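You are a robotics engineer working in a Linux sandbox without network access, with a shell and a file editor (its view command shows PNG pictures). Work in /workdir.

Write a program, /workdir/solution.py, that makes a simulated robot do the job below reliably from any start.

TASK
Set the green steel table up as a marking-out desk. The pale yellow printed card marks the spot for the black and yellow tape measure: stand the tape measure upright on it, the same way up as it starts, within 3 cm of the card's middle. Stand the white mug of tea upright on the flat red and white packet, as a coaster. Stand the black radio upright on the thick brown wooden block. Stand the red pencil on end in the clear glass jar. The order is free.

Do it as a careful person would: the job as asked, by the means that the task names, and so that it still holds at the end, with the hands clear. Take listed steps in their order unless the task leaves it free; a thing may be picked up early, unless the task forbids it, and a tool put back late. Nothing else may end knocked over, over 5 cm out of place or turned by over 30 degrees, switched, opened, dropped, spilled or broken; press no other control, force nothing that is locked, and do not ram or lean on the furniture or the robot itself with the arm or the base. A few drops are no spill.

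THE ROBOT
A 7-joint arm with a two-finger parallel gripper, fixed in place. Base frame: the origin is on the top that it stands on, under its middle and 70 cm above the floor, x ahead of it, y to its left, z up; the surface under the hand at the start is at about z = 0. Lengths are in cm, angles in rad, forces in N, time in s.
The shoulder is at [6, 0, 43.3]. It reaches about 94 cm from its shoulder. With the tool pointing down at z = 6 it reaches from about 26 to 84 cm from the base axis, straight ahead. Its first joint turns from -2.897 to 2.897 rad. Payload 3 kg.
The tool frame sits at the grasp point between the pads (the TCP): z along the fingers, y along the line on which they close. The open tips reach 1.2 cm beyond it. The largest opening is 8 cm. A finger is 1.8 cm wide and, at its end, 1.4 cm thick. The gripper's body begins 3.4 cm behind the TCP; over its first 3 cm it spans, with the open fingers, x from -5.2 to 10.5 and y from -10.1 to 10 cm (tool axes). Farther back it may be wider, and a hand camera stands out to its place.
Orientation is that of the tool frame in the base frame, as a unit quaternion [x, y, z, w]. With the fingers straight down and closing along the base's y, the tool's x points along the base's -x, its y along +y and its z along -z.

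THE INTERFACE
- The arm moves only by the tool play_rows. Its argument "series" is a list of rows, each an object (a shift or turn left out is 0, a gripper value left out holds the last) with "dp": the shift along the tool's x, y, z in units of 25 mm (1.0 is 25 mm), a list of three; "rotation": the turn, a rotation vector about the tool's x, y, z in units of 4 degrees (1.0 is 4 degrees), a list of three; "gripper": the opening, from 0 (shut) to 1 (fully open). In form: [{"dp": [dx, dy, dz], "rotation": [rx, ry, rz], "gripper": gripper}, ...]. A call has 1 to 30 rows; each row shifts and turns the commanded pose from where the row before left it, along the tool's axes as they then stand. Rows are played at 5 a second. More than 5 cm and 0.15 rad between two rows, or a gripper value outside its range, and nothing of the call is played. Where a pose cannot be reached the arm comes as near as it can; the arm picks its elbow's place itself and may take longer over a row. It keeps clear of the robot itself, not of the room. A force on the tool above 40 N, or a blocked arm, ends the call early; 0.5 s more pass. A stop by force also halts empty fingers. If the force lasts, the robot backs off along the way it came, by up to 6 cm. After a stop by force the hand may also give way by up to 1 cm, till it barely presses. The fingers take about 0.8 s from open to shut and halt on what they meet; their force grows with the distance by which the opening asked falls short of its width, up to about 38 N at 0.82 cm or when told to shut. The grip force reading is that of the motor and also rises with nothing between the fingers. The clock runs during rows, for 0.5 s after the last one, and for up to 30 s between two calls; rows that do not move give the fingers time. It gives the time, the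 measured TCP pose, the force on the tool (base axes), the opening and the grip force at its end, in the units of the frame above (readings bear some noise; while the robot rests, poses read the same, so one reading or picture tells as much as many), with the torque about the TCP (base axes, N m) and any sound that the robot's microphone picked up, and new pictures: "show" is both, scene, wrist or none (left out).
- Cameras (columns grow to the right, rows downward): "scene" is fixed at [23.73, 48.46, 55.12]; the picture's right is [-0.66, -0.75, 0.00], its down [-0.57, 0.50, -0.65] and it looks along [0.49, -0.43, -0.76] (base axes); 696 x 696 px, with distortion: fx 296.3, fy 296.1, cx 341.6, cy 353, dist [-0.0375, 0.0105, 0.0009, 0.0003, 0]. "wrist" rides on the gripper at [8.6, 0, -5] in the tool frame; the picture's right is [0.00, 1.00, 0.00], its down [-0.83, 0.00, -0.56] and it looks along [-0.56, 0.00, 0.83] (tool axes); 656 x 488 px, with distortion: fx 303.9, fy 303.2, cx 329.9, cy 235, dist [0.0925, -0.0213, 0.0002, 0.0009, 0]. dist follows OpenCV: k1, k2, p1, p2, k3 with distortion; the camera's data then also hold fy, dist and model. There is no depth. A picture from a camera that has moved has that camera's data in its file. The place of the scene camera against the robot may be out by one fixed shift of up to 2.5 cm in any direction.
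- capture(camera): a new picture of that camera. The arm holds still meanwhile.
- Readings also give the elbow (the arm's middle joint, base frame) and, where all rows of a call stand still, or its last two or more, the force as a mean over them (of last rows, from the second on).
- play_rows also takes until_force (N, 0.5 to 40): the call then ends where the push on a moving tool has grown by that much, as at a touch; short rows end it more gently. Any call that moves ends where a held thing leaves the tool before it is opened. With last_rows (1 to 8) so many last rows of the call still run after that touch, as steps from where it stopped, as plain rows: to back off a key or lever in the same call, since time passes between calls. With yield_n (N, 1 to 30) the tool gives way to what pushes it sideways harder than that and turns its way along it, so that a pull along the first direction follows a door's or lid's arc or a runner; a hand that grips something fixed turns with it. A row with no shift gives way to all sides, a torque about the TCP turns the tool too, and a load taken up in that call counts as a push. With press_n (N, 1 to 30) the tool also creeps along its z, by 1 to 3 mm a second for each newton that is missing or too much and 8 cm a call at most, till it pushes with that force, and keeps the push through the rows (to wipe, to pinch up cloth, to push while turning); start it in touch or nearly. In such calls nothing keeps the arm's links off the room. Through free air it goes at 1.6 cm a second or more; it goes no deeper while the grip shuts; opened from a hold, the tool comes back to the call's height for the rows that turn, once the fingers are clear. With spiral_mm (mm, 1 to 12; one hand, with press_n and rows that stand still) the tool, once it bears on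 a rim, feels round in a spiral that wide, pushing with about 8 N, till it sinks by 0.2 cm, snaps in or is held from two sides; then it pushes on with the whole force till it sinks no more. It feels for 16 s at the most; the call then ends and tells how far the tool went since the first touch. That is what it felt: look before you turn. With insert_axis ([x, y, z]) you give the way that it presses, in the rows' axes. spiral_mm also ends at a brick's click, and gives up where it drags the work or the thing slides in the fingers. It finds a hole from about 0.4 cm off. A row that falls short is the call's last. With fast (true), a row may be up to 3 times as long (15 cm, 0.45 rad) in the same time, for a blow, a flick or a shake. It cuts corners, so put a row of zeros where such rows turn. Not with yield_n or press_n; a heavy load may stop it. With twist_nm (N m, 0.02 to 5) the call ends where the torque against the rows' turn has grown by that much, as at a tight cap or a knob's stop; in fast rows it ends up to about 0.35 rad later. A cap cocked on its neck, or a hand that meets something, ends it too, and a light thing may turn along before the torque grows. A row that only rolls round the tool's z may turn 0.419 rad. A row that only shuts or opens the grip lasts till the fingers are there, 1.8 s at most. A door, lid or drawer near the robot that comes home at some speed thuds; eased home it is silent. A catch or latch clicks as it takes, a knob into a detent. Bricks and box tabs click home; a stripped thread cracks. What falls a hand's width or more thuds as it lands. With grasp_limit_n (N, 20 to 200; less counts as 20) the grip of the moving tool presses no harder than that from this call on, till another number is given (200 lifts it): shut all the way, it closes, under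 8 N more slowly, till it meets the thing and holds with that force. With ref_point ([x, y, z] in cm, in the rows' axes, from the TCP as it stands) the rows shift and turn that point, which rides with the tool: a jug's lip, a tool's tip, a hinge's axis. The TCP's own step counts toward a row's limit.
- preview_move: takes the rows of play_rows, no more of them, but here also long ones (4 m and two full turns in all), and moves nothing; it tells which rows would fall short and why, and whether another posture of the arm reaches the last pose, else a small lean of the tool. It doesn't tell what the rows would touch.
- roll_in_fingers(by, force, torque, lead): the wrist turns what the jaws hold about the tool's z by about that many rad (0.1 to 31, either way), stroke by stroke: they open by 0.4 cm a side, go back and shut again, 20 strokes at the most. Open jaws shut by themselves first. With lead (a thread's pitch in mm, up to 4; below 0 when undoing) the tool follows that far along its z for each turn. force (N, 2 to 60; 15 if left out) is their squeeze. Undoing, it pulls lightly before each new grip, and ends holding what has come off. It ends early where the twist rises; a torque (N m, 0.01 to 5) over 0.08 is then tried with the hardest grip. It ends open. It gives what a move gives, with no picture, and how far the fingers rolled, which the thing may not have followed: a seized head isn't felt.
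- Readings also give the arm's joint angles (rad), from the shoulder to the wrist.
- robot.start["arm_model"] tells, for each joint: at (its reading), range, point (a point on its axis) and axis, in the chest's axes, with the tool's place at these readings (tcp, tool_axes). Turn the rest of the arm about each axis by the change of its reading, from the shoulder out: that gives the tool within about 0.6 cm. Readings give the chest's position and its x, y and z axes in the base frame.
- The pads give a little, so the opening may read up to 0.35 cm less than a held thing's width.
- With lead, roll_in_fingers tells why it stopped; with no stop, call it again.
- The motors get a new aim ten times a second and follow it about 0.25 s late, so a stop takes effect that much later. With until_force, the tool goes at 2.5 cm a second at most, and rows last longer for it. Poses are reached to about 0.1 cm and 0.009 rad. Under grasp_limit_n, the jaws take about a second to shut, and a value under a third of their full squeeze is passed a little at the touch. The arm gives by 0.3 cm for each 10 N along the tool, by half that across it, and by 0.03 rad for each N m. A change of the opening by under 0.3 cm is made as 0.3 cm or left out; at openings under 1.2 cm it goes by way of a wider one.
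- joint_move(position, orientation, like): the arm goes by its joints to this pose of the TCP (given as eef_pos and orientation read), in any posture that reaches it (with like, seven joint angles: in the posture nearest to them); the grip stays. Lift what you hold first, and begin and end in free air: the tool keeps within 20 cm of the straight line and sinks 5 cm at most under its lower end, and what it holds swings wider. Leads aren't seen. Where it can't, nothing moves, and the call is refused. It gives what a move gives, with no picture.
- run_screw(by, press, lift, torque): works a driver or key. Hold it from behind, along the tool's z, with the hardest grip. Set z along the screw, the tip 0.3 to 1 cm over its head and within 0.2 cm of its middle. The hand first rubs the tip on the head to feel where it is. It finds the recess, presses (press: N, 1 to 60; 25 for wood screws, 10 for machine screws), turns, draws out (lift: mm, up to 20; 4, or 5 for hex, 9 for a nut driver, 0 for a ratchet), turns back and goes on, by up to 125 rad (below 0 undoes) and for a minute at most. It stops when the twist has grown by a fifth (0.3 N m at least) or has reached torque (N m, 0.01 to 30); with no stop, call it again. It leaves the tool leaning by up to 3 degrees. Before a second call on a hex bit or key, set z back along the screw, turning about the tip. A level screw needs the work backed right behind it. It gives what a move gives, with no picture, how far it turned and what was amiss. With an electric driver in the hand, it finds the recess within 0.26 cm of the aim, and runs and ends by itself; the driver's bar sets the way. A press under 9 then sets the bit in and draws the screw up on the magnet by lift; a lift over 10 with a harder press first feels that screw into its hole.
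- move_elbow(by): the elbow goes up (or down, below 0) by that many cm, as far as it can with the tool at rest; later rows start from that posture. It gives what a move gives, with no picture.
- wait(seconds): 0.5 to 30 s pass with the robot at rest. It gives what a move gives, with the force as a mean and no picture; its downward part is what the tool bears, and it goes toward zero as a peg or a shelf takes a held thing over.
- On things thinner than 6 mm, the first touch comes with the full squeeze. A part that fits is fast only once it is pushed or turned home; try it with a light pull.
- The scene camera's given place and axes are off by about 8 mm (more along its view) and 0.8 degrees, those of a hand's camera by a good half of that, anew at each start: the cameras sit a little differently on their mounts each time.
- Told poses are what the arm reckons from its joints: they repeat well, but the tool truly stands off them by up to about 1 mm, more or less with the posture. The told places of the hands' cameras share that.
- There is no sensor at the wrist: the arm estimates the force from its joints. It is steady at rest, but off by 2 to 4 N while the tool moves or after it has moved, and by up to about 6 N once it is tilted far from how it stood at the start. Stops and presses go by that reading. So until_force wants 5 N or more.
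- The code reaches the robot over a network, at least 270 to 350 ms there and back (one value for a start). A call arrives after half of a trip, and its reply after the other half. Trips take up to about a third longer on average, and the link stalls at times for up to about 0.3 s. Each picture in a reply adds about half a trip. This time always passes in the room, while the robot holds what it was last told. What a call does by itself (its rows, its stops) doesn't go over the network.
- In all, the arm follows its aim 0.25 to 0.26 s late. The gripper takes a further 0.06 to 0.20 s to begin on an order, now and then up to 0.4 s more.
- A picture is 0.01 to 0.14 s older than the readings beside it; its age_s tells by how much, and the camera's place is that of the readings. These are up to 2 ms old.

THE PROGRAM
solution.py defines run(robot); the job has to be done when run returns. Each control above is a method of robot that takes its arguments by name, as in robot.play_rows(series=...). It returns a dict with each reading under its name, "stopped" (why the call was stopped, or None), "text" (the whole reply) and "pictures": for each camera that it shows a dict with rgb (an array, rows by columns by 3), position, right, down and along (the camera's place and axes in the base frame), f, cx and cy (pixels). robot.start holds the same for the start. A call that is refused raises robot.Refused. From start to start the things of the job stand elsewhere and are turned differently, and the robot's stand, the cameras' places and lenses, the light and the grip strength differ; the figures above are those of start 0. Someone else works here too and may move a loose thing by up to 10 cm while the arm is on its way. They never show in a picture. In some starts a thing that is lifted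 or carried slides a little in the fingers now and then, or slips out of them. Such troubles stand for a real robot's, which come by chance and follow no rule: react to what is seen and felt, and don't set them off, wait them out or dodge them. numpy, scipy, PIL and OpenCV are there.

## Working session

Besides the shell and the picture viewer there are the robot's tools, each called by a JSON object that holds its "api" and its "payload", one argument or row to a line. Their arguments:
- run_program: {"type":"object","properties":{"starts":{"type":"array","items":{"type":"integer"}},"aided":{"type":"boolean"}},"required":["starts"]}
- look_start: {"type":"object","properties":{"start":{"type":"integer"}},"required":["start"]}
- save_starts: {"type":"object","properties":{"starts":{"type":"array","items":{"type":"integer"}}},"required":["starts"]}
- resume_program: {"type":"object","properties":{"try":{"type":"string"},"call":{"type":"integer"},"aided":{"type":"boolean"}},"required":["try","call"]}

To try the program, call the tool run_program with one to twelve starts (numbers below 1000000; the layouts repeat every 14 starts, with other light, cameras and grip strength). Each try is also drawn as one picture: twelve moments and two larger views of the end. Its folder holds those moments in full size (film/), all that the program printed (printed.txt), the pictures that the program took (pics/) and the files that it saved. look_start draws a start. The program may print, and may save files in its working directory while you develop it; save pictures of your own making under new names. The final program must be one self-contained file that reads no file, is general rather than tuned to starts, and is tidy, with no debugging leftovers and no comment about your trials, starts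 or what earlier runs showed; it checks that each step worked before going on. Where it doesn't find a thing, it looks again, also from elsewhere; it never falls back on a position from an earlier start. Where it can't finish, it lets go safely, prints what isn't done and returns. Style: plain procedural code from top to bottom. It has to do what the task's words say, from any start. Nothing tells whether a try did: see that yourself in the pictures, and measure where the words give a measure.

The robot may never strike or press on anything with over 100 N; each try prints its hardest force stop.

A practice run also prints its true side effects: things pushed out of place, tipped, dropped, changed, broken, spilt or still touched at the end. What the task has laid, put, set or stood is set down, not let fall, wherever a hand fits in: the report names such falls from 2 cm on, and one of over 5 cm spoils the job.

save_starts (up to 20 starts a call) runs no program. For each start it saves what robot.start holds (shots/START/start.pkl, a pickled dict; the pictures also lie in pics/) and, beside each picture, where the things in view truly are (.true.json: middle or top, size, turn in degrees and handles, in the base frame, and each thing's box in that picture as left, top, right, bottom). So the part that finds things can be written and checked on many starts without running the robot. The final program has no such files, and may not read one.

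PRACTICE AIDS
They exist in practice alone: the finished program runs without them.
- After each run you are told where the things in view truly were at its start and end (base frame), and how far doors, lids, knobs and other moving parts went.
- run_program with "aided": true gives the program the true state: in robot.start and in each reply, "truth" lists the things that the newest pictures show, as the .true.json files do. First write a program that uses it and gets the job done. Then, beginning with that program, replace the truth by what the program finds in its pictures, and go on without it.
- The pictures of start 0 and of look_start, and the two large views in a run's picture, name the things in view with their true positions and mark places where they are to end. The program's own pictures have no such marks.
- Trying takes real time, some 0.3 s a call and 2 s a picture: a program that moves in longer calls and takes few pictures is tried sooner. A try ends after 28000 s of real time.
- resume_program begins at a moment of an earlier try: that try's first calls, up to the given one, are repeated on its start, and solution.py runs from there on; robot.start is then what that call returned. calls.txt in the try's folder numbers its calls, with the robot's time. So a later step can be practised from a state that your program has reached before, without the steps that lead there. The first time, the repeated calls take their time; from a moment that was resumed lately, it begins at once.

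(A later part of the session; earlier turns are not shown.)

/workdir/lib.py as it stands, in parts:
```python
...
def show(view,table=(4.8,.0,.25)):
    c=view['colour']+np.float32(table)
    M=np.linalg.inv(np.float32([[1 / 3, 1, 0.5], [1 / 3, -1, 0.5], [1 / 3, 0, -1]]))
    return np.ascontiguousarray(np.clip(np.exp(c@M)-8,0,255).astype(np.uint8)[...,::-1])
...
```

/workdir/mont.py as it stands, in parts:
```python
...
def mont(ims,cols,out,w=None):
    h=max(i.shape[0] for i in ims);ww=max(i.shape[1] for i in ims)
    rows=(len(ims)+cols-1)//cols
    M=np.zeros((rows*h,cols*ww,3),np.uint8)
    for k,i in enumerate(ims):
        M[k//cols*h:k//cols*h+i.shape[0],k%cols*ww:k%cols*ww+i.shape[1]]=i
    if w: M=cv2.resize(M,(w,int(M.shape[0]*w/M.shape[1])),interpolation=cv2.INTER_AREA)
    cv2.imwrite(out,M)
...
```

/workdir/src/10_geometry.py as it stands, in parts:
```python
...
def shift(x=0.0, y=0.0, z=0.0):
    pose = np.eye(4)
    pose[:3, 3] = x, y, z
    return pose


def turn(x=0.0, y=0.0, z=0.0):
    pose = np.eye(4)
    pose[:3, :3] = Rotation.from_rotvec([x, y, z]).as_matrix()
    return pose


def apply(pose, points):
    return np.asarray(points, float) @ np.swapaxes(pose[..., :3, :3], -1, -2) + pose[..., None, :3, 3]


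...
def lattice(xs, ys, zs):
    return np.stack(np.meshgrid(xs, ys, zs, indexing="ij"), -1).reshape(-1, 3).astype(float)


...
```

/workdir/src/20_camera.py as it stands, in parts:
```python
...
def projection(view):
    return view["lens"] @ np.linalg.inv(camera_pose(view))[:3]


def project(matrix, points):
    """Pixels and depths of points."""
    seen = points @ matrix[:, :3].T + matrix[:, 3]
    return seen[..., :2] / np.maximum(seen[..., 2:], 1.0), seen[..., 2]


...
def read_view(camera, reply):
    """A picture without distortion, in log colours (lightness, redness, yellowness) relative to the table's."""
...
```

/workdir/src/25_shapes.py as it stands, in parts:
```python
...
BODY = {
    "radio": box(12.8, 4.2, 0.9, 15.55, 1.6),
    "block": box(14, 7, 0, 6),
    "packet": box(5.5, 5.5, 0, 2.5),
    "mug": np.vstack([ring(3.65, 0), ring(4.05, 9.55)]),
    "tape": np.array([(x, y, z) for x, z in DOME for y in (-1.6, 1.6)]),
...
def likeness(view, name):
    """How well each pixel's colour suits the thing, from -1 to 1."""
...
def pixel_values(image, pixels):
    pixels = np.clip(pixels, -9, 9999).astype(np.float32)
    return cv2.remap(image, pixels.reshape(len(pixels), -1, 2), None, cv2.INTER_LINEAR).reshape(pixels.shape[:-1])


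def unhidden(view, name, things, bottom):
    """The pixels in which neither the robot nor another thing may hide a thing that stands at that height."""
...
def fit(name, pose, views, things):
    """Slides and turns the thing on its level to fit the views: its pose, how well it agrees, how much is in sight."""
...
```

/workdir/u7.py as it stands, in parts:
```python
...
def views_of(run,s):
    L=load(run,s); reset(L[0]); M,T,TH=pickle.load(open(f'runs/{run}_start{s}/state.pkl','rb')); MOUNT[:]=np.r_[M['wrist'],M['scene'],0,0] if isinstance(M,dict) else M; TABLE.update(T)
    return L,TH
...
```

```bash
cd /workdir && cat src/dev_log.py; cat u7.py u65.py u66.py rep.py; sed -n 1,200p runs/027_start178/dev.txt | cut -c1-200 | head -120
```

```text
import pickle as _pk, time as _time, builtins as _b, traceback as _tb
_out=open('dev.txt','w')
def dprint(*a):
    _b.print(*a,file=_out,flush=True)
class _Log:
    def __init__(s, robot):
        s.r=robot; s.Refused=robot.Refused; s.start=robot.start; s.log=[('start',{},dict(robot.start))]; s.n=0
    def __getattr__(s,name):
        def call(**kw):
            s.n+=1
            try: r=getattr(s.r,name)(**kw)
            except s.Refused as e:
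                dprint('   #%d'%s.n,name,'REFUSED',str(e)[:200]); raise
            c=dict(r)
            if c.get('pictures'): c['pictures']={k:dict({a:b for a,b in p.items() if a!='rgb'},png=cv2.imencode('.png',p['rgb'])[1]) for k,p in c['pictures'].items()}
            c['things']=dict(THINGS); c['n']=s.n
            s.log.append((name,kw,c))
            if 'eef_pos' in r:
                extra=[l for l in r['text'].split('\n') if l.split(':')[0] not in('t','eef_pos','orientation','contact_force','torque','finger_gap','grip_force','joint angles','elbow','chest position','chest axes','mean force',"joints allow a turn about the tool's z of")]
                dprint('   #%d'%s.n,name[:5],len(kw.get('series',[])),kw.get('show',''),'t%.0f'%r['t'],r['eef_pos'],'F',r['contact_force'],'gap',r['finger_gap'],'q',np.round(r['joint angles'],1).tolist(),*( [r['stopped'].split('; the comm')[0]] if r['stopped'] else []),*[e[:160] for e in extra if not r['stopped'] or r['stopped'] not in e])
            elif name=='preview_move' and 'every row' not in r['text']: dprint('   #%d'%s.n,name,r['text'][:300])
            return r
        return call
def _p(P): return '(%.1f %.1f %.1f y%.0f)'%(*P[:3,3],np.degrees(heading(P)))
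def _trace(fname,fmt):
    f=globals()[fname]
    def g(*a,**k):
        r=f(*a,**k); t=fmt(r,*a,**k)
        if t: dprint(t)
        return r
    globals()[fname]=g
_track=track
def track(name,views,closely=True):
    old=THINGS.get(name); was=name in SURE
    f=fit(name,old,views,THINGS)[1:] if old is not None and not is_standing(name) else (0,0)
    _track(name,views,closely)
    if name in THINGS and (closely or was and name not in SURE or old is not THINGS[name]): dprint('  track%s %s %s q%.2f s%.2f %s'%('' if closely else '(side)',name,'sure' if name in SURE else 'UNSURE',*f,_p(THINGS[name])))
_trace('locate',lambda r,name,*a: '  LOCATE %s %s %s'%(name,r,_p(THINGS[name]) if r else '') if r or len(a)<2 else None)
_trace('choose_plan',lambda p,*a: 'PLAN '+('NONE of %d'%len(a[1]) if p is None else '%s->%s c%.1f g%s ax%s lift%.0f place%s'%(p['name'],p['target'],p['cost'],p['grasp'][:3,3].round(1),p['grasp'][:3,2].round(2),p['lift'],_p(p['place']))))
_trace('pick_up',lambda r,robot,p,s: 'PICK %s %s'%(p['name'],r))
_trace('carry',lambda r,robot,p,t: 'CARRY %s->%s %s dz %.2f'%(p['name'],p['target'],r,NOW['tool'][2,3]-p['place'][2,3]))
_trace('has_slid',lambda r,*a: 'SLID' if r else None)
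_trace('plan_anew',lambda p,*a: 'ANEW '+('none' if not p else '%s len%.0f'%(p['target'],p['length'])))
_trace('still_held',lambda r,robot,p: None if r else 'LOST '+p['name'])
_trace('calibrate',lambda r,v: 'MOUNT %d %s'%(len(v),(MOUNT*np.repeat([1,57.3,1,57.3,1000],(3,3,3,3,2))).round(2).tolist()))
_trace('do_job',lambda r,robot,name,tries: 'JOB %s try %d in_place %s cpu %.0f'%(name,tries,in_place(name),_time.process_time()))
_run=run
def run(robot):
    L=_Log(robot)
    try: _run(L)
    except Exception: dprint(_tb.format_exc()); raise
    finally: _pk.dump(L.log,open('log.pkl','wb')); _pk.dump((MOUNT,TABLE,THINGS),open('state.pkl','wb'))
from lib import *
def views_of(run,s):
    L=load(run,s); reset(L[0]); M,T,TH=pickle.load(open(f'runs/{run}_start{s}/state.pkl','rb')); MOUNT[:]=np.r_[M['wrist'],M['scene'],0,0] if isinstance(M,dict) else M; TABLE.update(T)
    return L,TH
def crop(v,n,P,label,size=110,things={}):
    px,dep=project(projection(v),apply(P,np.vstack([BODY[n],PARTS.get(n,BODY[n])])))
    c=(px.max(0)+px.min(0))/2; h=max(np.ptp(px,axis=0).max()*.75,25); px=px[:len(BODY[n])]
    if dep.min()<2 or not(0<c[0]<v['free'].shape[1] and 0<c[1]<v['free'].shape[0]): return None
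    A=np.float32([[size/h,0,size-c[0]*size/h],[0,size/h,size-c[1]*size/h]])
    a=cv2.warpAffine(show(v)//np.where(v['free']>0,1,2).astype(np.uint8)[...,None],A,(2*size,2*size),flags=cv2.INTER_CUBIC)
    b=cv2.cvtColor(cv2.warpAffine(((likeness(v,n)+1)*127).astype(np.uint8),A,(2*size,2*size)),cv2.COLOR_GRAY2BGR)
    cv2.polylines(b,[cv2.convexHull((px@A[:,:2].T+A[:,2]).astype(np.int32))],True,(255,0,255))
    cv2.putText(b,label,(3,14),0,.5,(0,255,0)); return np.vstack([a,b])
if __name__=='__main__':
  o=[]
  for s,J in ((3,shift(55.6,35.3)),(5,shift(38.5,54.9))):
    L,TH=views_of('007',s); oo=[]
    for r in L:
        for cam in r.get('pictures') or ():
            v=read_view(cam,r); T=r.get('things') or {}; P,q,sight=fit('jar',J,[v],T)
            if sight>.5 and q<.55: oo.append(crop(v,'jar',J,'%d #%d %s q%.2f'%(s,r.get('n',0),cam[0],q)))
    oo=[x for x in oo if x is not None]; print(s,len(oo)); o+=oo[::max(1,len(oo)//8)][:8]
  mont(o,8,'v/a.png')
from u7 import *
ims=[]
for s,lo,hi in ((181,97,104),(178,108,122)):
    L,TH=views_of('027',s)
    o=[]
    for r in L:
        if lo<=r.get('n',0)<=hi and r.get('pictures'):
            im=np.ascontiguousarray(r['pictures']['wrist']['rgb'][...,::-1]); cv2.putText(im,'%d #%d z%.1f'%(s,r['n'],r['eef_pos'][2]),(5,30),0,1,(0,0,255),2); o.append(cv2.resize(im,None,fx=.55,fy=.55))
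    ims+=(o+[o[0]*0]*5)[:5]
mont(ims,5,'v/a.png')
# slide estimator on the pictures taken while a thing is held
from u7 import *
import re
GAP={'mug':(.25,1.0),'tape':(2.6,3.7),'pencil':(.6,1.6)}
def held_views(run,s):
    L,TH=views_of(run,s); name=None; plan={}
    for l in open(f'runs/{run}_start{s}/dev.txt'):
        if l.startswith('PLAN') and '->' in l: name=l.split()[1].split('->')[0]
        m=re.match(r'   #(\d+)',l)
        if m: plan[int(m[1])]=name
    grasp=None; last=None; k=0
    for r in L[1:]:
        n=plan.get(r.get('n'))
        if n not in GAP or 'finger_gap' not in r: continue
        if not GAP[n][0]<r['finger_gap']<GAP[n][1]: grasp=None; continue
        if grasp is None: grasp=np.linalg.inv(r['things'][n])@tool_pose(r); k+=1
        if 'wrist' in (r.get('pictures') or ()): yield n,k,r,tool_pose(r)@np.linalg.inv(grasp)
if __name__=='__main__':
    runs=[re.search(r'(\d+)_start(\d+)',f).groups() for p in ('01[349]','02[0-9]') for f in sorted(glob.glob('runs/%s_start*/dev.txt'%p))]
    R=[]
    for run,s in runs[int(sys.argv[1])::2]:
        s=int(s)
        for n,k,r,P in held_views(run,s):
            v=read_view('wrist',r); lk=(likeness(v,n)*127).astype(np.int8); jpg=cv2.imencode('.jpg',show(v))[1]; v={a:v[a] for a in ('camera','lens','pose','effect','tool')}|dict(free=cv2.imencode('.png',v['free'])[1],lk=lk,jpg=jpg)
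            R.append(dict(s=s,name=n,k=k,n=r['n'],t=r['t'],pose=P,view=v,mount=MOUNT.copy(),things=r['things']))
    pickle.dump(R,open('v/h%s.pkl'%sys.argv[1],'wb'))
# compact report of dev.txt for a run
import sys,glob,re
for f in sorted(glob.glob(f'/workdir/runs/{sys.argv[1]}_start*/dev.txt'),key=lambda f:int(re.search(r'start(\d+)',f)[1])):
    if len(sys.argv)>2 and re.search(r'start(\d+)',f)[1] not in sys.argv[2:]: continue
    out=[]; surveyed=False
    for l in open(f):
        l=l.rstrip()
        if l.startswith('PLAN'): surveyed=True
        if l.startswith('   #'):
            if 'REFUSED' in l or 'preview' in l or ('stopped' in l and 'changed by as much' not in l) or 'short' in l: out.append('['+re.sub(r' q \[.*?\]','',l.strip())[:190]+']')
        elif l.startswith('PLAN'): out.append(' '.join(l.split()[1:3]) if 'NONE' not in l else l)
        elif l.startswith('JOB'): out.append('OK' if 'True' in l else 'FAIL'); out.append('|')
        elif l.startswith('PICK'): out+=['nopick'] if 'False' in l else []
        elif l.startswith('CARRY'): out.append(('dz' if 'True' in l else 'NOCARRY dz')+l.split()[-1])
        elif l.startswith('  track'):
            if 'UNSURE' in l or 'side' in l: out.append('{'+l.strip()+'}')
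        elif l.startswith('  LOCATE'):
            if 'False' in l: out.append('{'+l.strip()+'}')
        elif not l.startswith('MOUNT'): out.append(l)
    print(re.search(r'start(\d+)',f)[1],':',' '.join(out))
   #1 play_ 5  t2 [41.99, -20.44, 40.05] F [-2.2, -0.9, -3.2] gap 8.0 q [-0.5, -0.4, -0.0, 2.5, -0.0, 1.0, -0.5]
   #2 joint 0  t4 [18.96, -39.92, 47.97] F [0.4, -0.7, -1.8] gap 8.0 q [-1.2, -0.4, -0.0, 2.4, 0.0, 1.2, 0.5]
   #3 play_ 1 both t5 [18.98, -39.93, 47.99] F [0.6, -0.5, -2.0] gap 8.0 q [-1.2, -0.4, -0.0, 2.4, 0.0, 1.2, 0.5]
   #4 joint 0  t8 [34.12, -31.16, 48.05] F [-1.2, -3.1, -0.9] gap 8.0 q [-0.8, -0.3, 0.0, 2.2, -0.1, 1.5, -0.4]
   #5 play_ 1 wrist t9 [34.1, -31.19, 48.05] F [-1.1, -3.2, -1.0] gap 8.0 q [-0.8, -0.3, -0.0, 2.2, -0.1, 1.5, -0.4]
   #6 joint 0  t12 [44.43, -17.04, 48.01] F [-2.1, -2.8, -1.2] gap 8.0 q [-0.4, -0.4, -0.0, 2.4, 0.0, 1.2, 0.5]
   #7 play_ 1 wrist t13 [44.41, -17.07, 48.0] F [-2.2, -2.7, -1.2] gap 8.0 q [-0.4, -0.4, -0.0, 2.4, 0.0, 1.2, 0.5]
   #8 joint 0  t15 [47.99, 0.03, 48.02] F [-1.5, -2.4, -1.9] gap 8.0 q [0.0, -0.3, 0.0, 2.2, -0.1, 1.5, -0.4]
   #9 play_ 1 wrist t16 [47.99, -0.02, 48.02] F [-1.5, -2.4, -2.0] gap 8.0 q [0.0, -0.3, 0.0, 2.2, -0.1, 1.5, -0.4]
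   #10 joint 0  t19 [44.36, 17.14, 47.97] F [0.1, -2.4, -0.4] gap 8.0 q [0.4, -0.4, -0.0, 2.4, 0.0, 1.2, 0.5]
   #11 play_ 1 both t20 [44.36, 17.13, 47.96] F [-0.2, -2.4, -0.3] gap 8.0 q [0.4, -0.4, -0.0, 2.4, 0.0, 1.2, 0.5]
MOUNT 9 [-0.01, 0.2, 0.65, -0.41, -0.1, 0.19, 1.23, -0.19, -0.27, 0.11, -0.97, -0.61, 0.08, -0.99]
  LOCATE radio True (43.5 0.1 0.0 y166)
  LOCATE block True (77.5 -0.0 0.0 y0)
  LOCATE packet True (70.5 -31.1 0.0 y51)
  LOCATE mug True (72.2 -48.0 0.0 y-144)
  LOCATE tape True (48.1 -31.5 0.0 y-1)
  LOCATE card True (52.7 -60.4 0.0 y114)
  LOCATE pencil True (51.7 -21.5 0.0 y73)
  LOCATE jar True (66.7 -14.2 0.0 y0)
   #12 joint 0  t56 [48.0, 0.18, 39.97] F [-1.4, -0.2, -1.0] gap 8.0 q [0.1, -0.3, -0.1, 2.5, -0.0, 1.0, -2.9]
PLAN radio->block c1.2 g[ 0.  0. 17.] ax[ 0.  0. -1.] lift8 place(77.5 -0.0 23.0 y0)
   #14 play_ 9  t59 [43.48, 0.09, 26.04] F [-0.5, -1.5, -1.9] gap 3.6 q [0.1, -0.2, -0.1, 2.8, -0.0, 0.5, -2.9]
   #15 play_ 1 both t60 [43.48, 0.1, 26.03] F [-0.3, -1.6, -1.9] gap 3.6 q [0.1, -0.2, -0.1, 2.8, -0.0, 0.5, -2.9]
  track radio sure q0.87 s1.61 (43.5 0.0 0.0 y166)
   #16 play_ 8  t64 [43.46, 0.06, 21.25] F [-0.5, -1.0, 0.3] gap 3.6 q [0.1, -0.0, -0.1, 2.8, 0.0, 0.4, -2.9]
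   #17 play_ 1 both t65 [43.45, 0.06, 21.25] F [-0.5, -1.2, 0.6] gap 3.6 q [0.1, -0.0, -0.1, 2.8, 0.0, 0.4, -2.9]
  track radio sure q0.92 s1.17 (43.5 0.1 0.0 y166)
   #18 play_ 7  t68 [43.5, 0.11, 17.06] F [-1.0, -1.2, 0.3] gap 3.6 q [0.1, 0.1, -0.1, 2.8, 0.0, 0.2, -2.9]
   #19 play_ 1 both t69 [43.49, 0.11, 17.06] F [-1.0, -1.2, 0.0] gap 3.6 q [0.1, 0.1, -0.1, 2.8, 0.0, 0.2, -2.9]
  track radio sure q0.87 s1.00 (43.5 0.1 0.0 y166)
   #20 play_ 3  t72 [43.49, 0.11, 17.06] F [-1.0, -1.3, 0.1] gap 0.0 q [0.1, 0.1, -0.1, 2.8, 0.0, 0.2, -2.9]
PICK radio True
   #21 play_ 4  t74 [43.45, 0.01, 18.17] F [-0.8, -1.6, -13.1] gap 0.0 q [0.1, 0.1, -0.1, 2.8, 0.0, 0.3, -2.9]
   #22 play_ 4  t75 [47.72, 0.04, 18.2] F [-2.3, -2.0, -12.3] gap 0.0 q [0.1, 0.2, -0.1, 2.7, 0.0, 0.3, -2.9]
   #23 play_ 1 both t76 [47.72, 0.04, 18.21] F [-2.3, -2.2, -12.3] gap 0.0 q [0.1, 0.2, -0.1, 2.7, 0.0, 0.3, -2.9]
  track block sure q1.00 s0.72 (77.4 -0.1 0.0 y1)
   #24 play_ 11  t80 [47.7, 0.02, 24.93] F [-0.8, -1.1, -13.6] gap 0.0 q [0.1, -0.0, -0.1, 2.7, 0.0, 0.5, -2.9]
   #25 play_ 21  t85 [77.49, -0.04, 24.88] F [-2.1, -0.3, -12.4] gap 0.0 q [-0.0, 0.7, 0.0, 1.5, -0.0, 0.9, -3.1]
   #26 play_ 1 both t86 [77.49, -0.07, 24.91] F [-2.3, -0.9, -12.3] gap 0.0 q [-0.0, 0.7, 0.0, 1.5, -0.0, 0.9, -3.1]
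  track block sure q0.99 s0.52 (77.5 0.0 0.0 y0)
   #27 play_ 4  t88 [77.52, 0.05, 24.89] F [-0.9, -1.5, -12.2] gap 0.0 q [-0.0, 0.7, 0.0, 1.5, -0.0, 0.9, -3.1]
   #28 play_ 24  t93 [77.55, -0.03, 22.74] F [-1.3, -1.5, 0.0] gap 0.0 q [-0.0, 0.7, 0.0, 1.5, -0.0, 0.9, -3.1] stopped in row 20: the force on the tool changed by as much as was asked
   #29 play_ 1 both t94 [77.55, -0.01, 22.74] F [-1.3, -1.8, -0.2] gap 0.0 q [-0.0, 0.7, 0.0, 1.5, -0.0, 0.9, -3.1]
  track block sure q0.99 s0.52 (77.5 0.1 0.0 y0)
CARRY radio->block True dz -0.26
   #30 play_ 8  t96 [77.54, -0.01, 22.74] F [-1.0, -1.8, -0.4] gap 0.0 q [-0.0, 0.7, 0.0, 1.5, -0.0, 0.9, -3.1] stopped in row 5: the force on the tool changed by as much as was asked
   #31 play_ 3  t98 [77.54, -0.02, 22.75] F [-1.0, -1.9, -0.8] gap 3.58 q [-0.0, 0.7, 0.0, 1.5, -0.0, 0.9, -3.1]
   #32 play_ 7  t101 [77.51, 0.02, 26.91] F [-0.7, -2.1, -1.9] gap 3.6 q [-0.0, 0.7, 0.0, 1.5, -0.0, 1.0, -3.1]
   #33 play_ 10  t104 [71.96, -0.02, 39.96] F [-1.0, -1.5, -2.9] gap 3.6 q [-0.0, 0.4, 0.0, 1.7, -0.0, 1.1, -3.1]
   #34 joint 0  t107 [71.98, -2.34, 40.03] F [-1.3, -0.2, -1.8] gap 3.6 q [0.0, 0.3, -0.0, 1.8, -0.2, 1.0, -2.0]
   #35 play_ 1 both t108 [71.98, -2.32, 40.02] F [-1.2, -0.3, -1.8] gap 3.6 q [0.0, 0.3, -0.0, 1.8, -0.2, 1.0, -2.0]
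  track radio sure q0.85 s2.00 (77.5 0.5 6.0 y-180)
JOB radio try 1 in_place True cpu 54
   #36 joint 0  t128 [52.97, -17.25, 39.99] F [-0.7, -2.0, -1.1] gap 3.6 q [-0.3, -0.1, -0.0, 2.3, -0.0, 1.0, 1.5]
PLAN pencil->jar c5.2 g[4.4 0.  1.4] ax[-0.  0. -1.] lift11 place(66.5 -15.2 10.3 y55)
   #38 play_ 14  t132 [53.03, -17.29, 10.39] F [-2.0, -1.8, -0.8] gap 2.9 q [-0.3, 0.5, -0.0, 2.3, 0.0, 0.3, 1.5]
   #39 play_ 1 both t133 [53.01, -17.28, 10.39] F [-1.8, -1.8, -0.8] gap 2.9 q [-0.3, 0.5, -0.0, 2.3, 0.0, 0.3, 1.5]
  track pencil sure q1.00 s1.86 (51.7 -21.6 0.0 y73)
   #40 play_ 8  t137 [53.0, -17.35, 5.56] F [0.0, -1.5, 0.8] gap 2.9 q [-0.3, 0.7, -0.0, 2.3, 0.0, 0.2, 1.5]
   #41 play_ 1 both t138 [53.0, -17.36, 5.58] F [0.1, -1.4, 0.9] gap 2.9 q [-0.3, 0.7, -0.0, 2.3, 0.0, 0.2, 1.5]
  track pencil sure q1.00 s1.59 (51.7 -21.7 0.0 y73)
   #42 play_ 7  t141 [52.97, -17.41, 1.39] F [-0.4, -0.4, -1.0] gap 2.9 q [-0.3, 0.8, -0.0, 2.2, 0.0, 0.1, 1.5]
   #43 play_ 1 both t142 [52.97, -17.41, 1.41] F [-0.7, -0.5, -1.0] gap 2.9 q [-0.3, 0.8, -0.0, 2.2, 0.0, 0.1, 1.5]
  LOCATE pencil True (49.6 -28.5 0.0 y73)
  track pencil sure q0.71 s1.31 (49.6 -28.5 0.0 y73)
PICK pencil False
JOB pencil try 1 in_place False cpu 68
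   #44 play_ 20  t162 [52.96, -17.48, 40.03] F [-0.9, -1.5, -0.9] gap 2.9 q [-0.3, -0.1, -0.1, 2.3, -0.0, 1.0, 1.5]
   #45 joint 0  t164 [51.56, -22.01, 39.95] F [-0.7, -1.4, -1.9] gap 2.9 q [-0.3, -0.1, -0.1, 2.3, -0.2, 1.0, 1.6]
PLAN pencil->jar c4.5 g[4.6 0.  1.5] ax[-0.17  0.   -0.98] lift11 place(66.7 -15.3 10.5 y90)
   #47 play_ 14  t168 [51.14, -23.37, 10.46] F [-0.6, -0.9, 0.5] gap 2.9 q [-0.4, 0.6, -0.1, 2.3, -0.4, 0.3, 1.8]
   #48 play_ 1 both t169 [51.14, -23.36, 10.49] F [-0.6, -0.9, 0.5] gap 2.9 q [-0.4, 0.6, -0.1, 2.3, -0.4, 0.3, 1.8]
  LOCATE pencil True (51.7 -21.5 0.0 y73)
  track pencil sure q0.61 s1.06 (51.7 -21.5 0.0 y73)
PICK pencil False
JOB pencil try 2 in_place False cpu 83
   #49 play_ 16  t188 [51.52, -21.94, 40.06] F [-1.4, -0.6, -3.4] gap 2.9 q [-0.4, -0.1, -0.0, 2.3, -0.2, 1.0, 1.6]
   #50 joint 0  t189 [53.03, -17.33, 40.04] F [-1.0, -2.7, -1.5] gap 2.9 q [-0.3, -0.1, -0.0, 2.3, -0.0, 1.0, 1.5]
PLAN pencil->jar c5.1 g[4.4 0.  1.4] ax[-0.  0. -1.] lift11 place(66.5 -15.2 10.3 y55)
   #52 play_ 14  t193 [53.05, -17.32, 10.34] F [-0.4, -0.8, 0.1] gap 2.9 q [-0.3, 0.5, -0.0, 2.3, 0.0, 0.3, 1.5]
   #53 play_ 1 both t194 [53.05, -17.33, 10.36] F [-0.2, -0.9, 0.2] gap 2.9 q [-0.3, 0.5, -0.0, 2.3, 0.0, 0.3, 1.5]
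  track pencil sure q1.00 s1.88 (51.7 -21.6 0.0 y73)
   #54 play_ 8  t198 [52.97, -17.37, 5.57] F [-1.0, -1.9, -1.4] gap 2.9 q [-0.3, 0.7, -0.0, 2.3, 0.0, 0.2, 1.5]
   #55 play_ 1 both t199 [52.97, -17.37, 5.59] F [-1.0, -2.0, -1.5] gap 2.9 q [-0.3, 0.7, -0.0, 2.3, 0.0, 0.2, 1.5]
  track pencil sure q1.00 s1.56 (51.6 -21.6 0.0 y73)
   #56 play_ 7  t202 [53.0, -17.45, 1.41] F [-0.8, -1.5, -1.0] gap 2.9 q [-0.3, 0.8, -0.0, 2.2, 0.0, 0.1, 1.5]
   #57 play_ 1 both t203 [52.99, -17.45, 1.43] F [-1.0, -1.5, -0.9] gap 2.9 q [-0.3, 0.8, -0.0, 2.2, 0.0, 0.1, 1.5]
  LOCATE pencil True (49.7 -28.2 0.0 y73)
  track pencil sure q0.70 s1.30 (49.7 -28.2 0.0 y73)
PICK pencil False
JOB pencil try 3 in_place False cpu 98
   #58 play_ 20  t223 [53.02, -17.39, 40.05] F [-1.6, -3.0, -3.0] gap 2.9 q [-0.3, -0.1, -0.0, 2.3, -0.0, 1.0, 1.5]
   #59 joint 0  t225 [51.66, -21.69, 39.99] F [-0.4, -1.4, -2.3] gap 2.9 q [-0.3, -0.1, -0.0, 2.3, -0.2, 1.0, 1.6]
PLAN pencil->jar c4.2 g[4.6 0.  1.5] ax[-0.17  0.   -0.98] lift11 place(66.7 -15.3 10.5 y90)
   #61 play_ 14  t229 [51.28, -23.07, 10.44] F [-0.5, -1.1, -0.3] gap 2.9 q [-0.3, 0.6, -0.1, 2.3, -0.4, 0.3, 1.8]
   #62 play_ 1 both t230 [51.29, -23.04, 10.47] F [-0.4, -1.2, -0.3] gap 2.9 q [-0.3, 0.6, -0.1, 2.3, -0.4, 0.3, 1.8]
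  LOCATE pencil True (51.7 -21.5 0.0 y73)
  track pencil sure q0.66 s1.11 (51.7 -21.5 0.0 y73)
PICK pencil False
JOB pencil try 4 in_place False cpu 113
   #63 play_ 16  t247 [51.65, -21.64, 40.01] F [0.0, -1.5, -1.4] gap 2.9 q [-0.3, -0.1, -0.1, 2.3, -0.2, 1.0, 1.6]
   #64 joint 0  t248 [53.02, -17.25, 39.99] F [-0.3, -2.4, -1.9] gap 2.9 q [-0.3, -0.1, -0.1, 2.3, -0.0, 1.0, 1.5]
PLAN pencil->jar c5.2 g[4.4 0.  1.4] ax[-0.  0. -1.] lift11 place(66.5 -15.2 10.3 y55)
   #66 play_ 14  t252 [53.01, -17.33, 10.4] F [-1.0, -2.2, 0.9] gap 2.9 q [-0.3, 0.5, -0.0, 2.3, 0.0, 0.3, 1.5]
   #67 play_ 1 both t253 [53.01, -17.34, 10.42] F [-1.1, -2.2, 1.0] gap 2.9 q [-0.3, 0.5, -0.0, 2.3, 0.0, 0.3, 1.5]
  track pencil sure q1.00 s1.88 (51.7 -21.6 0.0 y73)
   #68 play_ 8  t257 [53.0, -17.4, 5.56] F [0.1, -2.3, -0.9] gap 2.9 q [-0.3, 0.7, -0.0, 2.3, 0.0, 0.2, 1.5]
   #69 play_ 1 both t258 [53.0, -17.4, 5.58] F [0.1, -2.4, -0.9] gap 2.9 q [-0.3, 0.7, -0.0, 2.3, 0.0, 0.2, 1.5]
  track pencil sure q1.00 s1.56 (51.7 -21.6 0.0 y73)
   #70 play_ 7  t261 [52.92, -17.45, 1.42] F [-0.2, -0.8, 0.0] gap 2.9 q [-0.4, 0.8, 0.0, 2.2, 0.0, 0.1, 1.5]
   #71 play_ 1 both t262 [52.93, -17.44, 1.43] F [0.1, -0.6, 0.1] gap 2.9 q [-0.4, 0.8, 0.0, 2.2, 0.0, 0.1, 1.5]
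  LOCATE pencil True (49.6 -28.4 0.0 y73)
  track pencil sure q0.67 s1.33 (49.6 -28.4 0.0 y73)
PICK pencil False
JOB pencil try 5 in_place False cpu 126
   #72 play_ 20  t281 [52.95, -17.38, 40.02] F [-1.4, -1.7, -3.6] gap 2.9 q [-0.3, -0.1, -0.1, 2.3, -0.0, 1.0, 1.5]
   #73 joint 0  t282 [51.55, -21.87, 39.94] F [1.1, 0.9, -0.9] gap 2.9 q [-0.3, -0.1, -0.1, 2.3, -0.2, 1.0, 1.6]
PLAN pencil->jar c4.3 g[4.6 0.  1.5] ax[-0.17  0.   -0.98] lift11 place(66.7 -15.3 10.5 y90)
   #75 play_ 14  t286 [51.18, -23.21, 10.44] F [-0.7, -2.0, 0.1] gap 2.9 q [-0.4, 0.6, -0.1, 2.3, -0.4, 0.3, 1.8]
```

```bash
cd /workdir && cat > u71.py <<'E'
from u7 import *
L,TH=views_of('027',178)
o=[]
for r in L:
    if r.get('n') in (41,43):
        T=r['things']
        for cam in ('wrist','scene'):
            v=read_view(cam,r)
            for P in (T['pencil'],shift(49.6,-28.5)@turn(z=np.radians(73))):
                print(r['n'],cam,P[:2,3].round(1),np.round(fit('pencil',P,[v],T)[1:],2))
            im=show(v).copy()
            free=unhidden(v,'pencil',T,0)
            im=(im*(0.5+0.5*free[...,None])).astype(np.uint8)
            px,_=project(projection(v),apply(T['pencil'],BODY['pencil']))
            lk=cv2.cvtColor(((likeness(v,'pencil')+1)*127).astype(np.uint8),cv2.COLOR_GRAY2BGR)
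            cv2.polylines(lk,[cv2.convexHull(px.astype(np.int32))],True,(255,0,255))
            if cam=='scene':
                c=px.mean(0).astype(int); im=cv2.resize(im[c[1]-61:c[1]+61,c[0]-82:c[0]+82],(656,488)); lk=cv2.resize(lk[c[1]-61:c[1]+61,c[0]-82:c[0]+82],(656,488))
            o+= [cv2.resize(im,None,fx=.6,fy=.6),cv2.resize(lk,None,fx=.6,fy=.6)]
mont(o,4,'v/a.png')
E
OMP_NUM_THREADS=1 python3 u71.py
```

```text
41 wrist [ 51.7 -21.6] [1. 1.]
41 wrist [ 49.6 -28.5] [0.72 0.67]
41 scene [ 51.7 -21.6] [1.   0.59]
41 scene [ 49.6 -28.5] [0.85 0.45]
43 wrist [ 51.7 -21.7] [0.66 0.94]
43 wrist [ 49.6 -28.5] [0.95 0.39]
43 scene [ 51.7 -21.7] [0.99 0.38]
43 scene [ 49.6 -28.5] [0.91 0.33]
```

View /workdir/v/a.png

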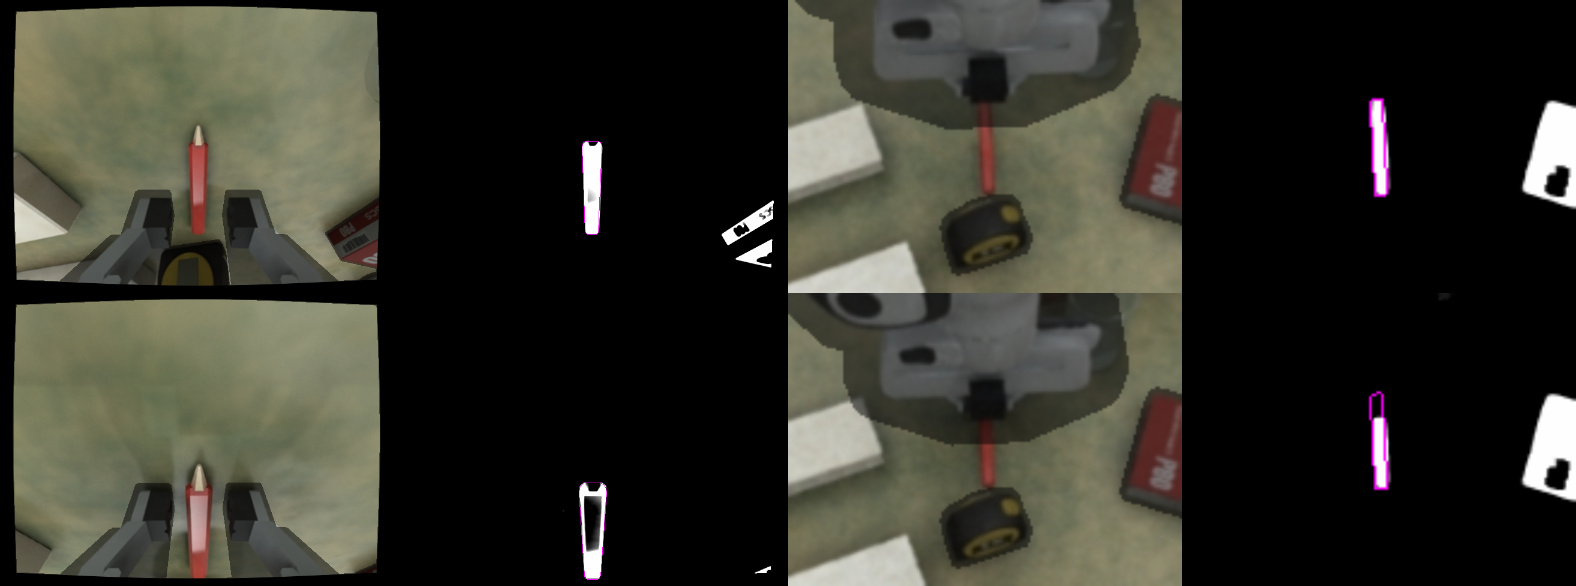

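```bash
cd /workdir && cat > u72.py <<'E'
from u7 import *
import re
# colours on the pencil's top, at its tip and beside it in the closest looks
runs=[re.search(r'(\d+)_start(\d+)',f).groups() for p in ('01[349]','02[0-9]') for f in sorted(glob.glob('runs/%s_start*/dev.txt'%p))]
for run,s in runs[int(sys.argv[1])::2]:
    s=int(s); L,TH=views_of(run,s); last=None
    for r in L[1:]:
        if r.get('pictures') and 'wrist' in r['pictures'] and r['eef_pos'][2]<2.6 and r['finger_gap']>2.5 and 'pencil' in r['things'] and np.linalg.norm(r['things']['pencil'][:2,3]-r['eef_pos'][:2])<6:
            v=read_view('wrist',r); T=r['things']; P,q,sg=fit('pencil',T['pencil'],[v],T)
            def col(pts):
                px,_=project(projection(v),apply(P,pts)); ok=pixel_values(v['free'].astype(np.float32),px[None])[0]>.9
                return np.stack([pixel_values(np.ascontiguousarray(v['colour'][...,k]),px[None])[0] for k in range(3)],1)[ok]
            top=col(lattice(np.linspace(-5,4.5,30),(-.15,0,.15),(0.8,))); tip=col(lattice((5.6,5.9,6.2),(0,),(.4,))); side=col(lattice(np.linspace(-5,4.5,30),(-1.1,1.1),(0,)))
            if len(top) and top[:,1].min()<.42:
                g=top[top[:,1]<.42]
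                print(run,s,r['n'],'q%.2f'%q,'glare n',len(g),np.median(g,0).round(2),'minred',g[g[:,1].argmin()].round(2),'tip',np.median(tip,0).round(2) if len(tip) else '','side',np.median(side,0).round(2) if len(side) else '')
            break
E
(OMP_NUM_THREADS=1 python3 u72.py 0 > v/o0.txt & OMP_NUM_THREADS=1 python3 u72.py 1 > v/o1.txt; wait); cat v/o0.txt v/o1.txt
```

```text
013 122 46 q0.62 glare n 45 [ 0.43  0.2  -0.14] minred [ 0.48  0.18 -0.15] tip [ 0.43  0.07 -0.07] side [-0.28 -0.02 -0.03]
014 136 59 q0.77 glare n 39 [ 0.22  0.26 -0.11] minred [ 0.21  0.23 -0.13] tip [ 0.25  0.08 -0.04] side [-0.29 -0.01 -0.02]
019 149 26 q0.98 glare n 6 [0.41 0.27 0.07] minred [0.39 0.17 0.03] tip [ 0.42  0.08 -0.03] side [ 0.34  0.01 -0.02]
020 163 19 q0.98 glare n 2 [0.21 0.41 0.15] minred [0.22 0.41 0.14] tip [ 0.37  0.07 -0.04] side [-0.06  0.02 -0.  ]
026 165 19 q0.96 glare n 3 [0.16 0.41 0.09] minred [0.16 0.41 0.09] tip [ 0.35  0.08 -0.05] side [ 0.07 -0.03 -0.11]
013 130 26 q0.96 glare n 2 [0.16 0.4  0.02] minred [ 0.04  0.39 -0.02] tip [ 0.39  0.07 -0.04] side [ 0.05 -0.02 -0.1 ]
014 128 25 q1.00 glare n 4 [ 0.59  0.41 -0.02] minred [ 0.59  0.4  -0.02] tip [ 0.57  0.44 -0.01] side [ 0.22 -0.01 -0.05]
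014 135 19 q0.98 glare n 3 [0.38 0.25 0.07] minred [0.38 0.24 0.07] tip [ 0.43  0.07 -0.05] side [ 0.1   0.02 -0.01]
019 150 43 q0.72 glare n 41 [ 0.27  0.27 -0.1 ] minred [ 0.3   0.21 -0.13] tip [ 0.4   0.07 -0.05] side [-0.25 -0.02 -0.02]
019 158 19 q0.98 glare n 3 [ 0.29  0.33 -0.  ] minred [ 0.29  0.33 -0.  ] tip [ 0.41  0.07 -0.06] side [ 0.08 -0.03 -0.14]
020 152 26 q0.96 glare n 3 [0.37 0.32 0.13] minred [0.36 0.32 0.14] tip [ 0.22  0.08 -0.04] side [ 0.07 -0.02 -0.03]
020 164 43 q0.63 glare n 45 [ 0.31  0.22 -0.13] minred [ 0.38  0.18 -0.16] tip [ 0.42  0.07 -0.05] side [-0.39 -0.02 -0.03]
026 170 25 q0.99 glare n 70 [ 0.7   0.36 -0.05] minred [ 0.27  0.3  -0.09] tip [ 0.76  0.32 -0.07] side [ 0.31 -0.02 -0.07]
026 172 19 q0.96 glare n 87 [ 0.29  0.39 -0.04] minred [ 0.4   0.2  -0.07] tip [ 0.37  0.06 -0.06] side [ 0.16 -0.03 -0.16]
026 176 26 q0.75 glare n 90 [ 0.62  0.29 -0.06] minred [ 0.3   0.25 -0.08] tip [ 0.71  0.27 -0.07] side [ 0.18  0.01 -0.06]
027 178 43 q0.67 glare n 42 [ 0.38  0.21 -0.13] minred [ 0.4   0.16 -0.16] tip [ 0.4   0.08 -0.04] side [-0.22 -0.02 -0.03]
027 180 19 q0.96 glare n 3 [0.25 0.39 0.16] minred [0.26 0.38 0.15] tip [ 0.34  0.07 -0.04] side [ 0.02 -0.01 -0.02]
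027 184 25 q0.99 glare n 74 [ 0.57  0.36 -0.05] minred [ 0.26  0.31 -0.08] tip [ 0.64  0.33 -0.07] side [ 0.18 -0.01 -0.07]
027 186 19 q0.96 glare n 6 [0.27 0.35 0.  ] minred [ 0.27  0.27 -0.  ] tip [ 0.38  0.07 -0.05] side [-0.01 -0.03 -0.13]
```

```bash
cd /workdir && grep -l SLID runs/*/dev.txt | tr '\n' ' '; echo; grep -B30 SLID runs/0[12]*/dev.txt | grep -E "PLAN|SLID" | cut -c1-120; cat > u73.py <<'E'
from u7 import *
import re
# length and height of the lifted leg of mug and tape
for s in range(165,179):
    run='026' if s<177 else '027'
    name=None; out=[]; P=[]
    for l in open(f'runs/{run}_start{s}/dev.txt'):
        if l.startswith('PLAN') and '->' in l: name=l.split()[1]; lift=re.search(r'lift(\d+)',l)[1]
        if l.startswith('PICK'): P=[]
        m=re.match(r'   #\d+ play_ \d+ \w* t(\d+) (\[.*?\])',l)
        if m: P.append(eval(m[2])+[int(m[1])])
        if l.startswith('CARRY') and name[:3] in('mug','tap') and P:
            P=np.array(P); hi=P[P[:,2]>P[:,2].max()-.4]
            out.append('%s lift%s total %.0f lifted %.0f (%d s)'%(name,lift,np.linalg.norm(P[0,:2]-P[-1,:2]),np.linalg.norm(hi[0,:2]-hi[-1,:2]),P[-1,3]-hi[0,3])); P=[]
    print(s%14,' | '.join(out))
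E
python3 u73.py
```

```text
runs/008_start3/dev.txt runs/008_start8/dev.txt runs/011_start108/dev.txt runs/011_start111/dev.txt runs/012_start115/dev.txt runs/012_start116/dev.txt runs/012_start119/dev.txt runs/012_start121/dev.txt runs/013_start122/dev.txt runs/013_start123/dev.txt runs/013_start126/dev.txt runs/014_start129/dev.txt runs/014_start131/dev.txt runs/014_start133/dev.txt runs/014_start136/dev.txt runs/014_start138/dev.txt runs/014_start144/dev.txt runs/020_start152/dev.txt runs/020_start159/dev.txt runs/020_start161/dev.txt runs/026_start169/dev.txt runs/026_start175/dev.txt runs/027_start180/dev.txt runs/027_start184/dev.txt runs/027_start188/dev.txt 
runs/011_start108/dev.txt-PLAN mug->packet c2.3 g[ 1.  -3.6  7.2] ax[-0. -0. -1.] lift5 place(66.9 -29.4 9.7 y-114)
runs/011_start108/dev.txt:SLID 0.5
runs/011_start111/dev.txt-PLAN mug->packet c5.9 g[2.8 2.5 8.3] ax[-0.35  0.35 -0.87] lift5 place(61.1 -45.4 10.8 y-52)
runs/011_start111/dev.txt:SLID 0.4
runs/011_start111/dev.txt:SLID 0.4
runs/012_start115/dev.txt-PLAN tape->card c0.8 g[-0.3  0.   4.5] ax[ 0.26  0.   -0.97] lift2 place(67.1 8.1 4.6 y-127)
runs/012_start115/dev.txt:SLID
runs/012_start116/dev.txt-PLAN tape->card c0.6 g[ 0.1 -0.   4.5] ax[-0.09  0.   -1.  ] lift2 place(47.5 -41.5 4.6 y178)
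runs/012_start116/dev.txt:SLID
runs/012_start119/dev.txt-PLAN tape->card c1.2 g[-0.4  0.   4.4] ax[ 0.34  0.   -0.94] lift2 place(61.6 -15.3 4.5 y-12)
runs/012_start119/dev.txt:SLID
runs/012_start121/dev.txt-PLAN mug->packet c4.3 g[-2.6 -2.7  7.9] ax[-0.24  0.24 -0.94] lift5 place(73.4 -44.4 10.4 y179
runs/012_start121/dev.txt:SLID
runs/013_start122/dev.txt-PLAN tape->card c0.7 g[-0.1  0.   4.5] ax[ 0.09  0.   -1.  ] lift2 place(52.6 -60.3 4.6 y174)
runs/013_start122/dev.txt:SLID
runs/013_start123/dev.txt-PLAN radio->block c3.8 g[ 0.   0.  17.1] ax[ 0.09 -0.   -1.  ] lift8 place(63.6 12.9 23.1 y-99
runs/013_start123/dev.txt:SLID
runs/013_start126/dev.txt-PLAN radio->block c3.2 g[ 0.  -0.1 17.3] ax[-0.09 -0.09 -0.99] lift8 place(86.2 19.7 23.3 y-45
runs/013_start126/dev.txt-PLAN tape->card c0.8 g[-0.3  0.   4.5] ax[ 0.26 -0.   -0.97] lift2 place(39.0 11.3 4.6 y-177)
runs/013_start126/dev.txt:SLID
runs/014_start129/dev.txt-PLAN tape->card c0.9 g[-0.3  0.   4.5] ax[ 0.26  0.   -0.97] lift2 place(67.2 7.9 4.6 y-127)
runs/014_start129/dev.txt:SLID
runs/014_start131/dev.txt-PLAN mug->packet c3.6 g[2.7 2.6 7.6] ax[-0.12  0.12 -0.98] lift5 place(45.6 40.9 10.1 y-28)
runs/014_start131/dev.txt:SLID
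runs/014_start133/dev.txt-PLAN tape->card c2.3 g[-1.  0.  4.] ax[ 0.77 -0.   -0.64] lift2 place(65.9 -52.1 4.1 y-90)
runs/014_start133/dev.txt:SLID
runs/014_start133/dev.txt-PLAN tape->card c0.9 g[-0.3  0.   4.5] ax[ 0.26  0.   -0.97] lift2 place(64.4 -54.3 4.6 y105)
runs/014_start133/dev.txt:SLID
runs/014_start136/dev.txt-PLAN tape->card c0.7 g[-0.1  0.   4.5] ax[ 0.09  0.   -1.  ] lift2 place(52.5 -60.3 4.6 y174)
runs/014_start136/dev.txt:SLID
runs/014_start138/dev.txt-PLAN pencil->jar c3.3 g[4.5 0.  1.4] ax[-0.09  0.   -1.  ] lift11 place(67.1 -26.7 10.4 y-90)
runs/014_start138/dev.txt-PLAN radio->block c7.2 g[ 1.5 -0.1 17.6] ax[-0.17 -0.17 -0.97] lift8 place(68.2 11.8 23.6 y140
runs/014_start138/dev.txt:SLID
runs/014_start144/dev.txt-PLAN tape->card c0.6 g[ 0.  -0.   4.5] ax[-0.  0. -1.] lift2 place(47.7 -40.9 4.6 y-166)
runs/014_start144/dev.txt:SLID
runs/020_start152/dev.txt-PLAN tape->card c0.5 g[ 0.  -0.   4.5] ax[-0.  0. -1.] lift2 place(25.3 -38.1 4.6 y-176)
runs/020_start152/dev.txt:SLID
runs/020_start159/dev.txt-PLAN mug->packet c3.6 g[2.7 2.6 7.6] ax[-0.12  0.12 -0.98] lift5 place(45.8 40.5 10.1 y-30)
runs/020_start159/dev.txt:SLID
runs/020_start159/dev.txt-PLAN mug->packet c1.7 g[-1.9  3.2  7.2] ax[ 0.  0. -1.] lift5 place(40.3 39.2 9.7 y-118)
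runs/020_start159/dev.txt:SLID
runs/020_start161/dev.txt-PLAN tape->card c1.2 g[-0.4  0.   4.4] ax[ 0.34  0.   -0.94] lift2 place(61.5 -15.2 4.5 y-12)
runs/020_start161/dev.txt:SLID
runs/020_start161/dev.txt-PLAN tape->card c0.5 g[ 0.  -0.   4.5] ax[-0.  0. -1.] lift2 place(61.0 -15.1 4.6 y-177)
runs/020_start161/dev.txt:SLID
runs/026_start169/dev.txt-PLAN tape->card c0.5 g[-0.   0.   4.5] ax[ 0.  0. -1.] lift2 place(51.3 -39.7 4.6 y-148)
runs/026_start169/dev.txt:SLID
runs/026_start175/dev.txt-PLAN pencil->jar c6.4 g[-4.7  0.   1.6] ax[ 0.34 -0.   -0.94] lift11 place(63.0 8.1 10.6 y-75)
runs/026_start175/dev.txt:SLID
runs/026_start175/dev.txt-PLAN tape->card c1.2 g[-0.4  0.   4.4] ax[ 0.34  0.   -0.94] lift2 place(61.5 -15.3 4.5 y-12)
runs/026_start175/dev.txt:SLID
runs/027_start180/dev.txt-PLAN tape->card c0.5 g[ 0.  -0.   4.5] ax[-0.  0. -1.] lift2 place(25.3 -38.1 4.6 y-176)
runs/027_start180/dev.txt:SLID
runs/027_start184/dev.txt-PLAN tape->card c7.7 g[-0.6  0.1  4.3] ax[ 0.5  -0.07 -0.87] lift2 place(73.5 11.2 4.4 y-152)
runs/027_start184/dev.txt:SLID
runs/027_start184/dev.txt-PLAN tape->card c1.0 g[-0.3  0.   4.5] ax[ 0.26  0.   -0.97] lift2 place(73.8 11.3 4.6 y-144)
runs/027_start184/dev.txt:SLID
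runs/027_start188/dev.txt-PLAN mug->packet c6.6 g[ 2.8 -2.5  8.3] ax[-0.35 -0.35 -0.87] lift5 place(78.7 34.6 10.8 y-135
runs/027_start188/dev.txt:SLID
11 mug->packet lift5 total 29 lifted 16 (13 s) | tape->card lift2 total 6 lifted 6 (8 s)
12 mug->packet lift5 total 15 lifted 12 (11 s) | tape->card lift2 total 25 lifted 11 (11 s)
13 mug->packet lift5 total 19 lifted 12 (10 s) | tape->card lift2 total 10 lifted 10 (12 s)
0 mug->packet lift5 total 18 lifted 11 (11 s) | tape->card lift2 total 25 lifted 11 (12 s)
1 tape->card lift2 total 22 lifted 22 (7 s) | tape->card lift2 total 4 lifted 4 (10 s) | tape->card lift2 total 14 lifted 9 (11 s) | mug->packet lift5 total 35 lifted 13 (12 s)
2 mug->packet lift5 total 24 lifted 12 (13 s) | tape->card lift2 total 22 lifted 11 (12 s)
3 mug->packet lift5 total 23 lifted 11 (11 s) | tape->card lift2 total 26 lifted 8 (11 s)
4 mug->None lift0 total 0 lifted 0 (1 s) | mug->packet lift5 total 21 lifted 12 (12 s) | tape->card lift2 total 19 lifted 10 (12 s)
5 tape->card lift2 total 25 lifted 10 (11 s) | mug->packet lift5 total 31 lifted 12 (12 s)
6 mug->packet lift5 total 23 lifted 13 (11 s) | tape->card lift2 total 24 lifted 9 (11 s)
7 mug->packet lift5 total 17 lifted 11 (11 s) | tape->card lift2 total 42 lifted 42 (15 s) | tape->card lift2 total 6 lifted 6 (10 s) | tape->card lift2 total 16 lifted 8 (11 s)
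8 mug->packet lift5 total 24 lifted 14 (12 s) | tape->card lift2 total 14 lifted 9 (11 s)
9 mug->packet lift5 total 17 lifted 12 (11 s) | tape->card lift2 total 7 lifted 7 (11 s)
10 mug->packet lift5 total 16 lifted 13 (9 s) | tape->card lift2 total 29 lifted 11 (4 s) | tape->card lift2 total 0 lifted 0 (0 s) | tape->card lift2 total 8 lifted 8 (3 s) | tape->card lift2 total 0 lifted 0 (0 s) | tape->card lift2 total 0 lifted 0 (8 s) | tape->card lift2 total 17 lifted 11 (12 s)
```

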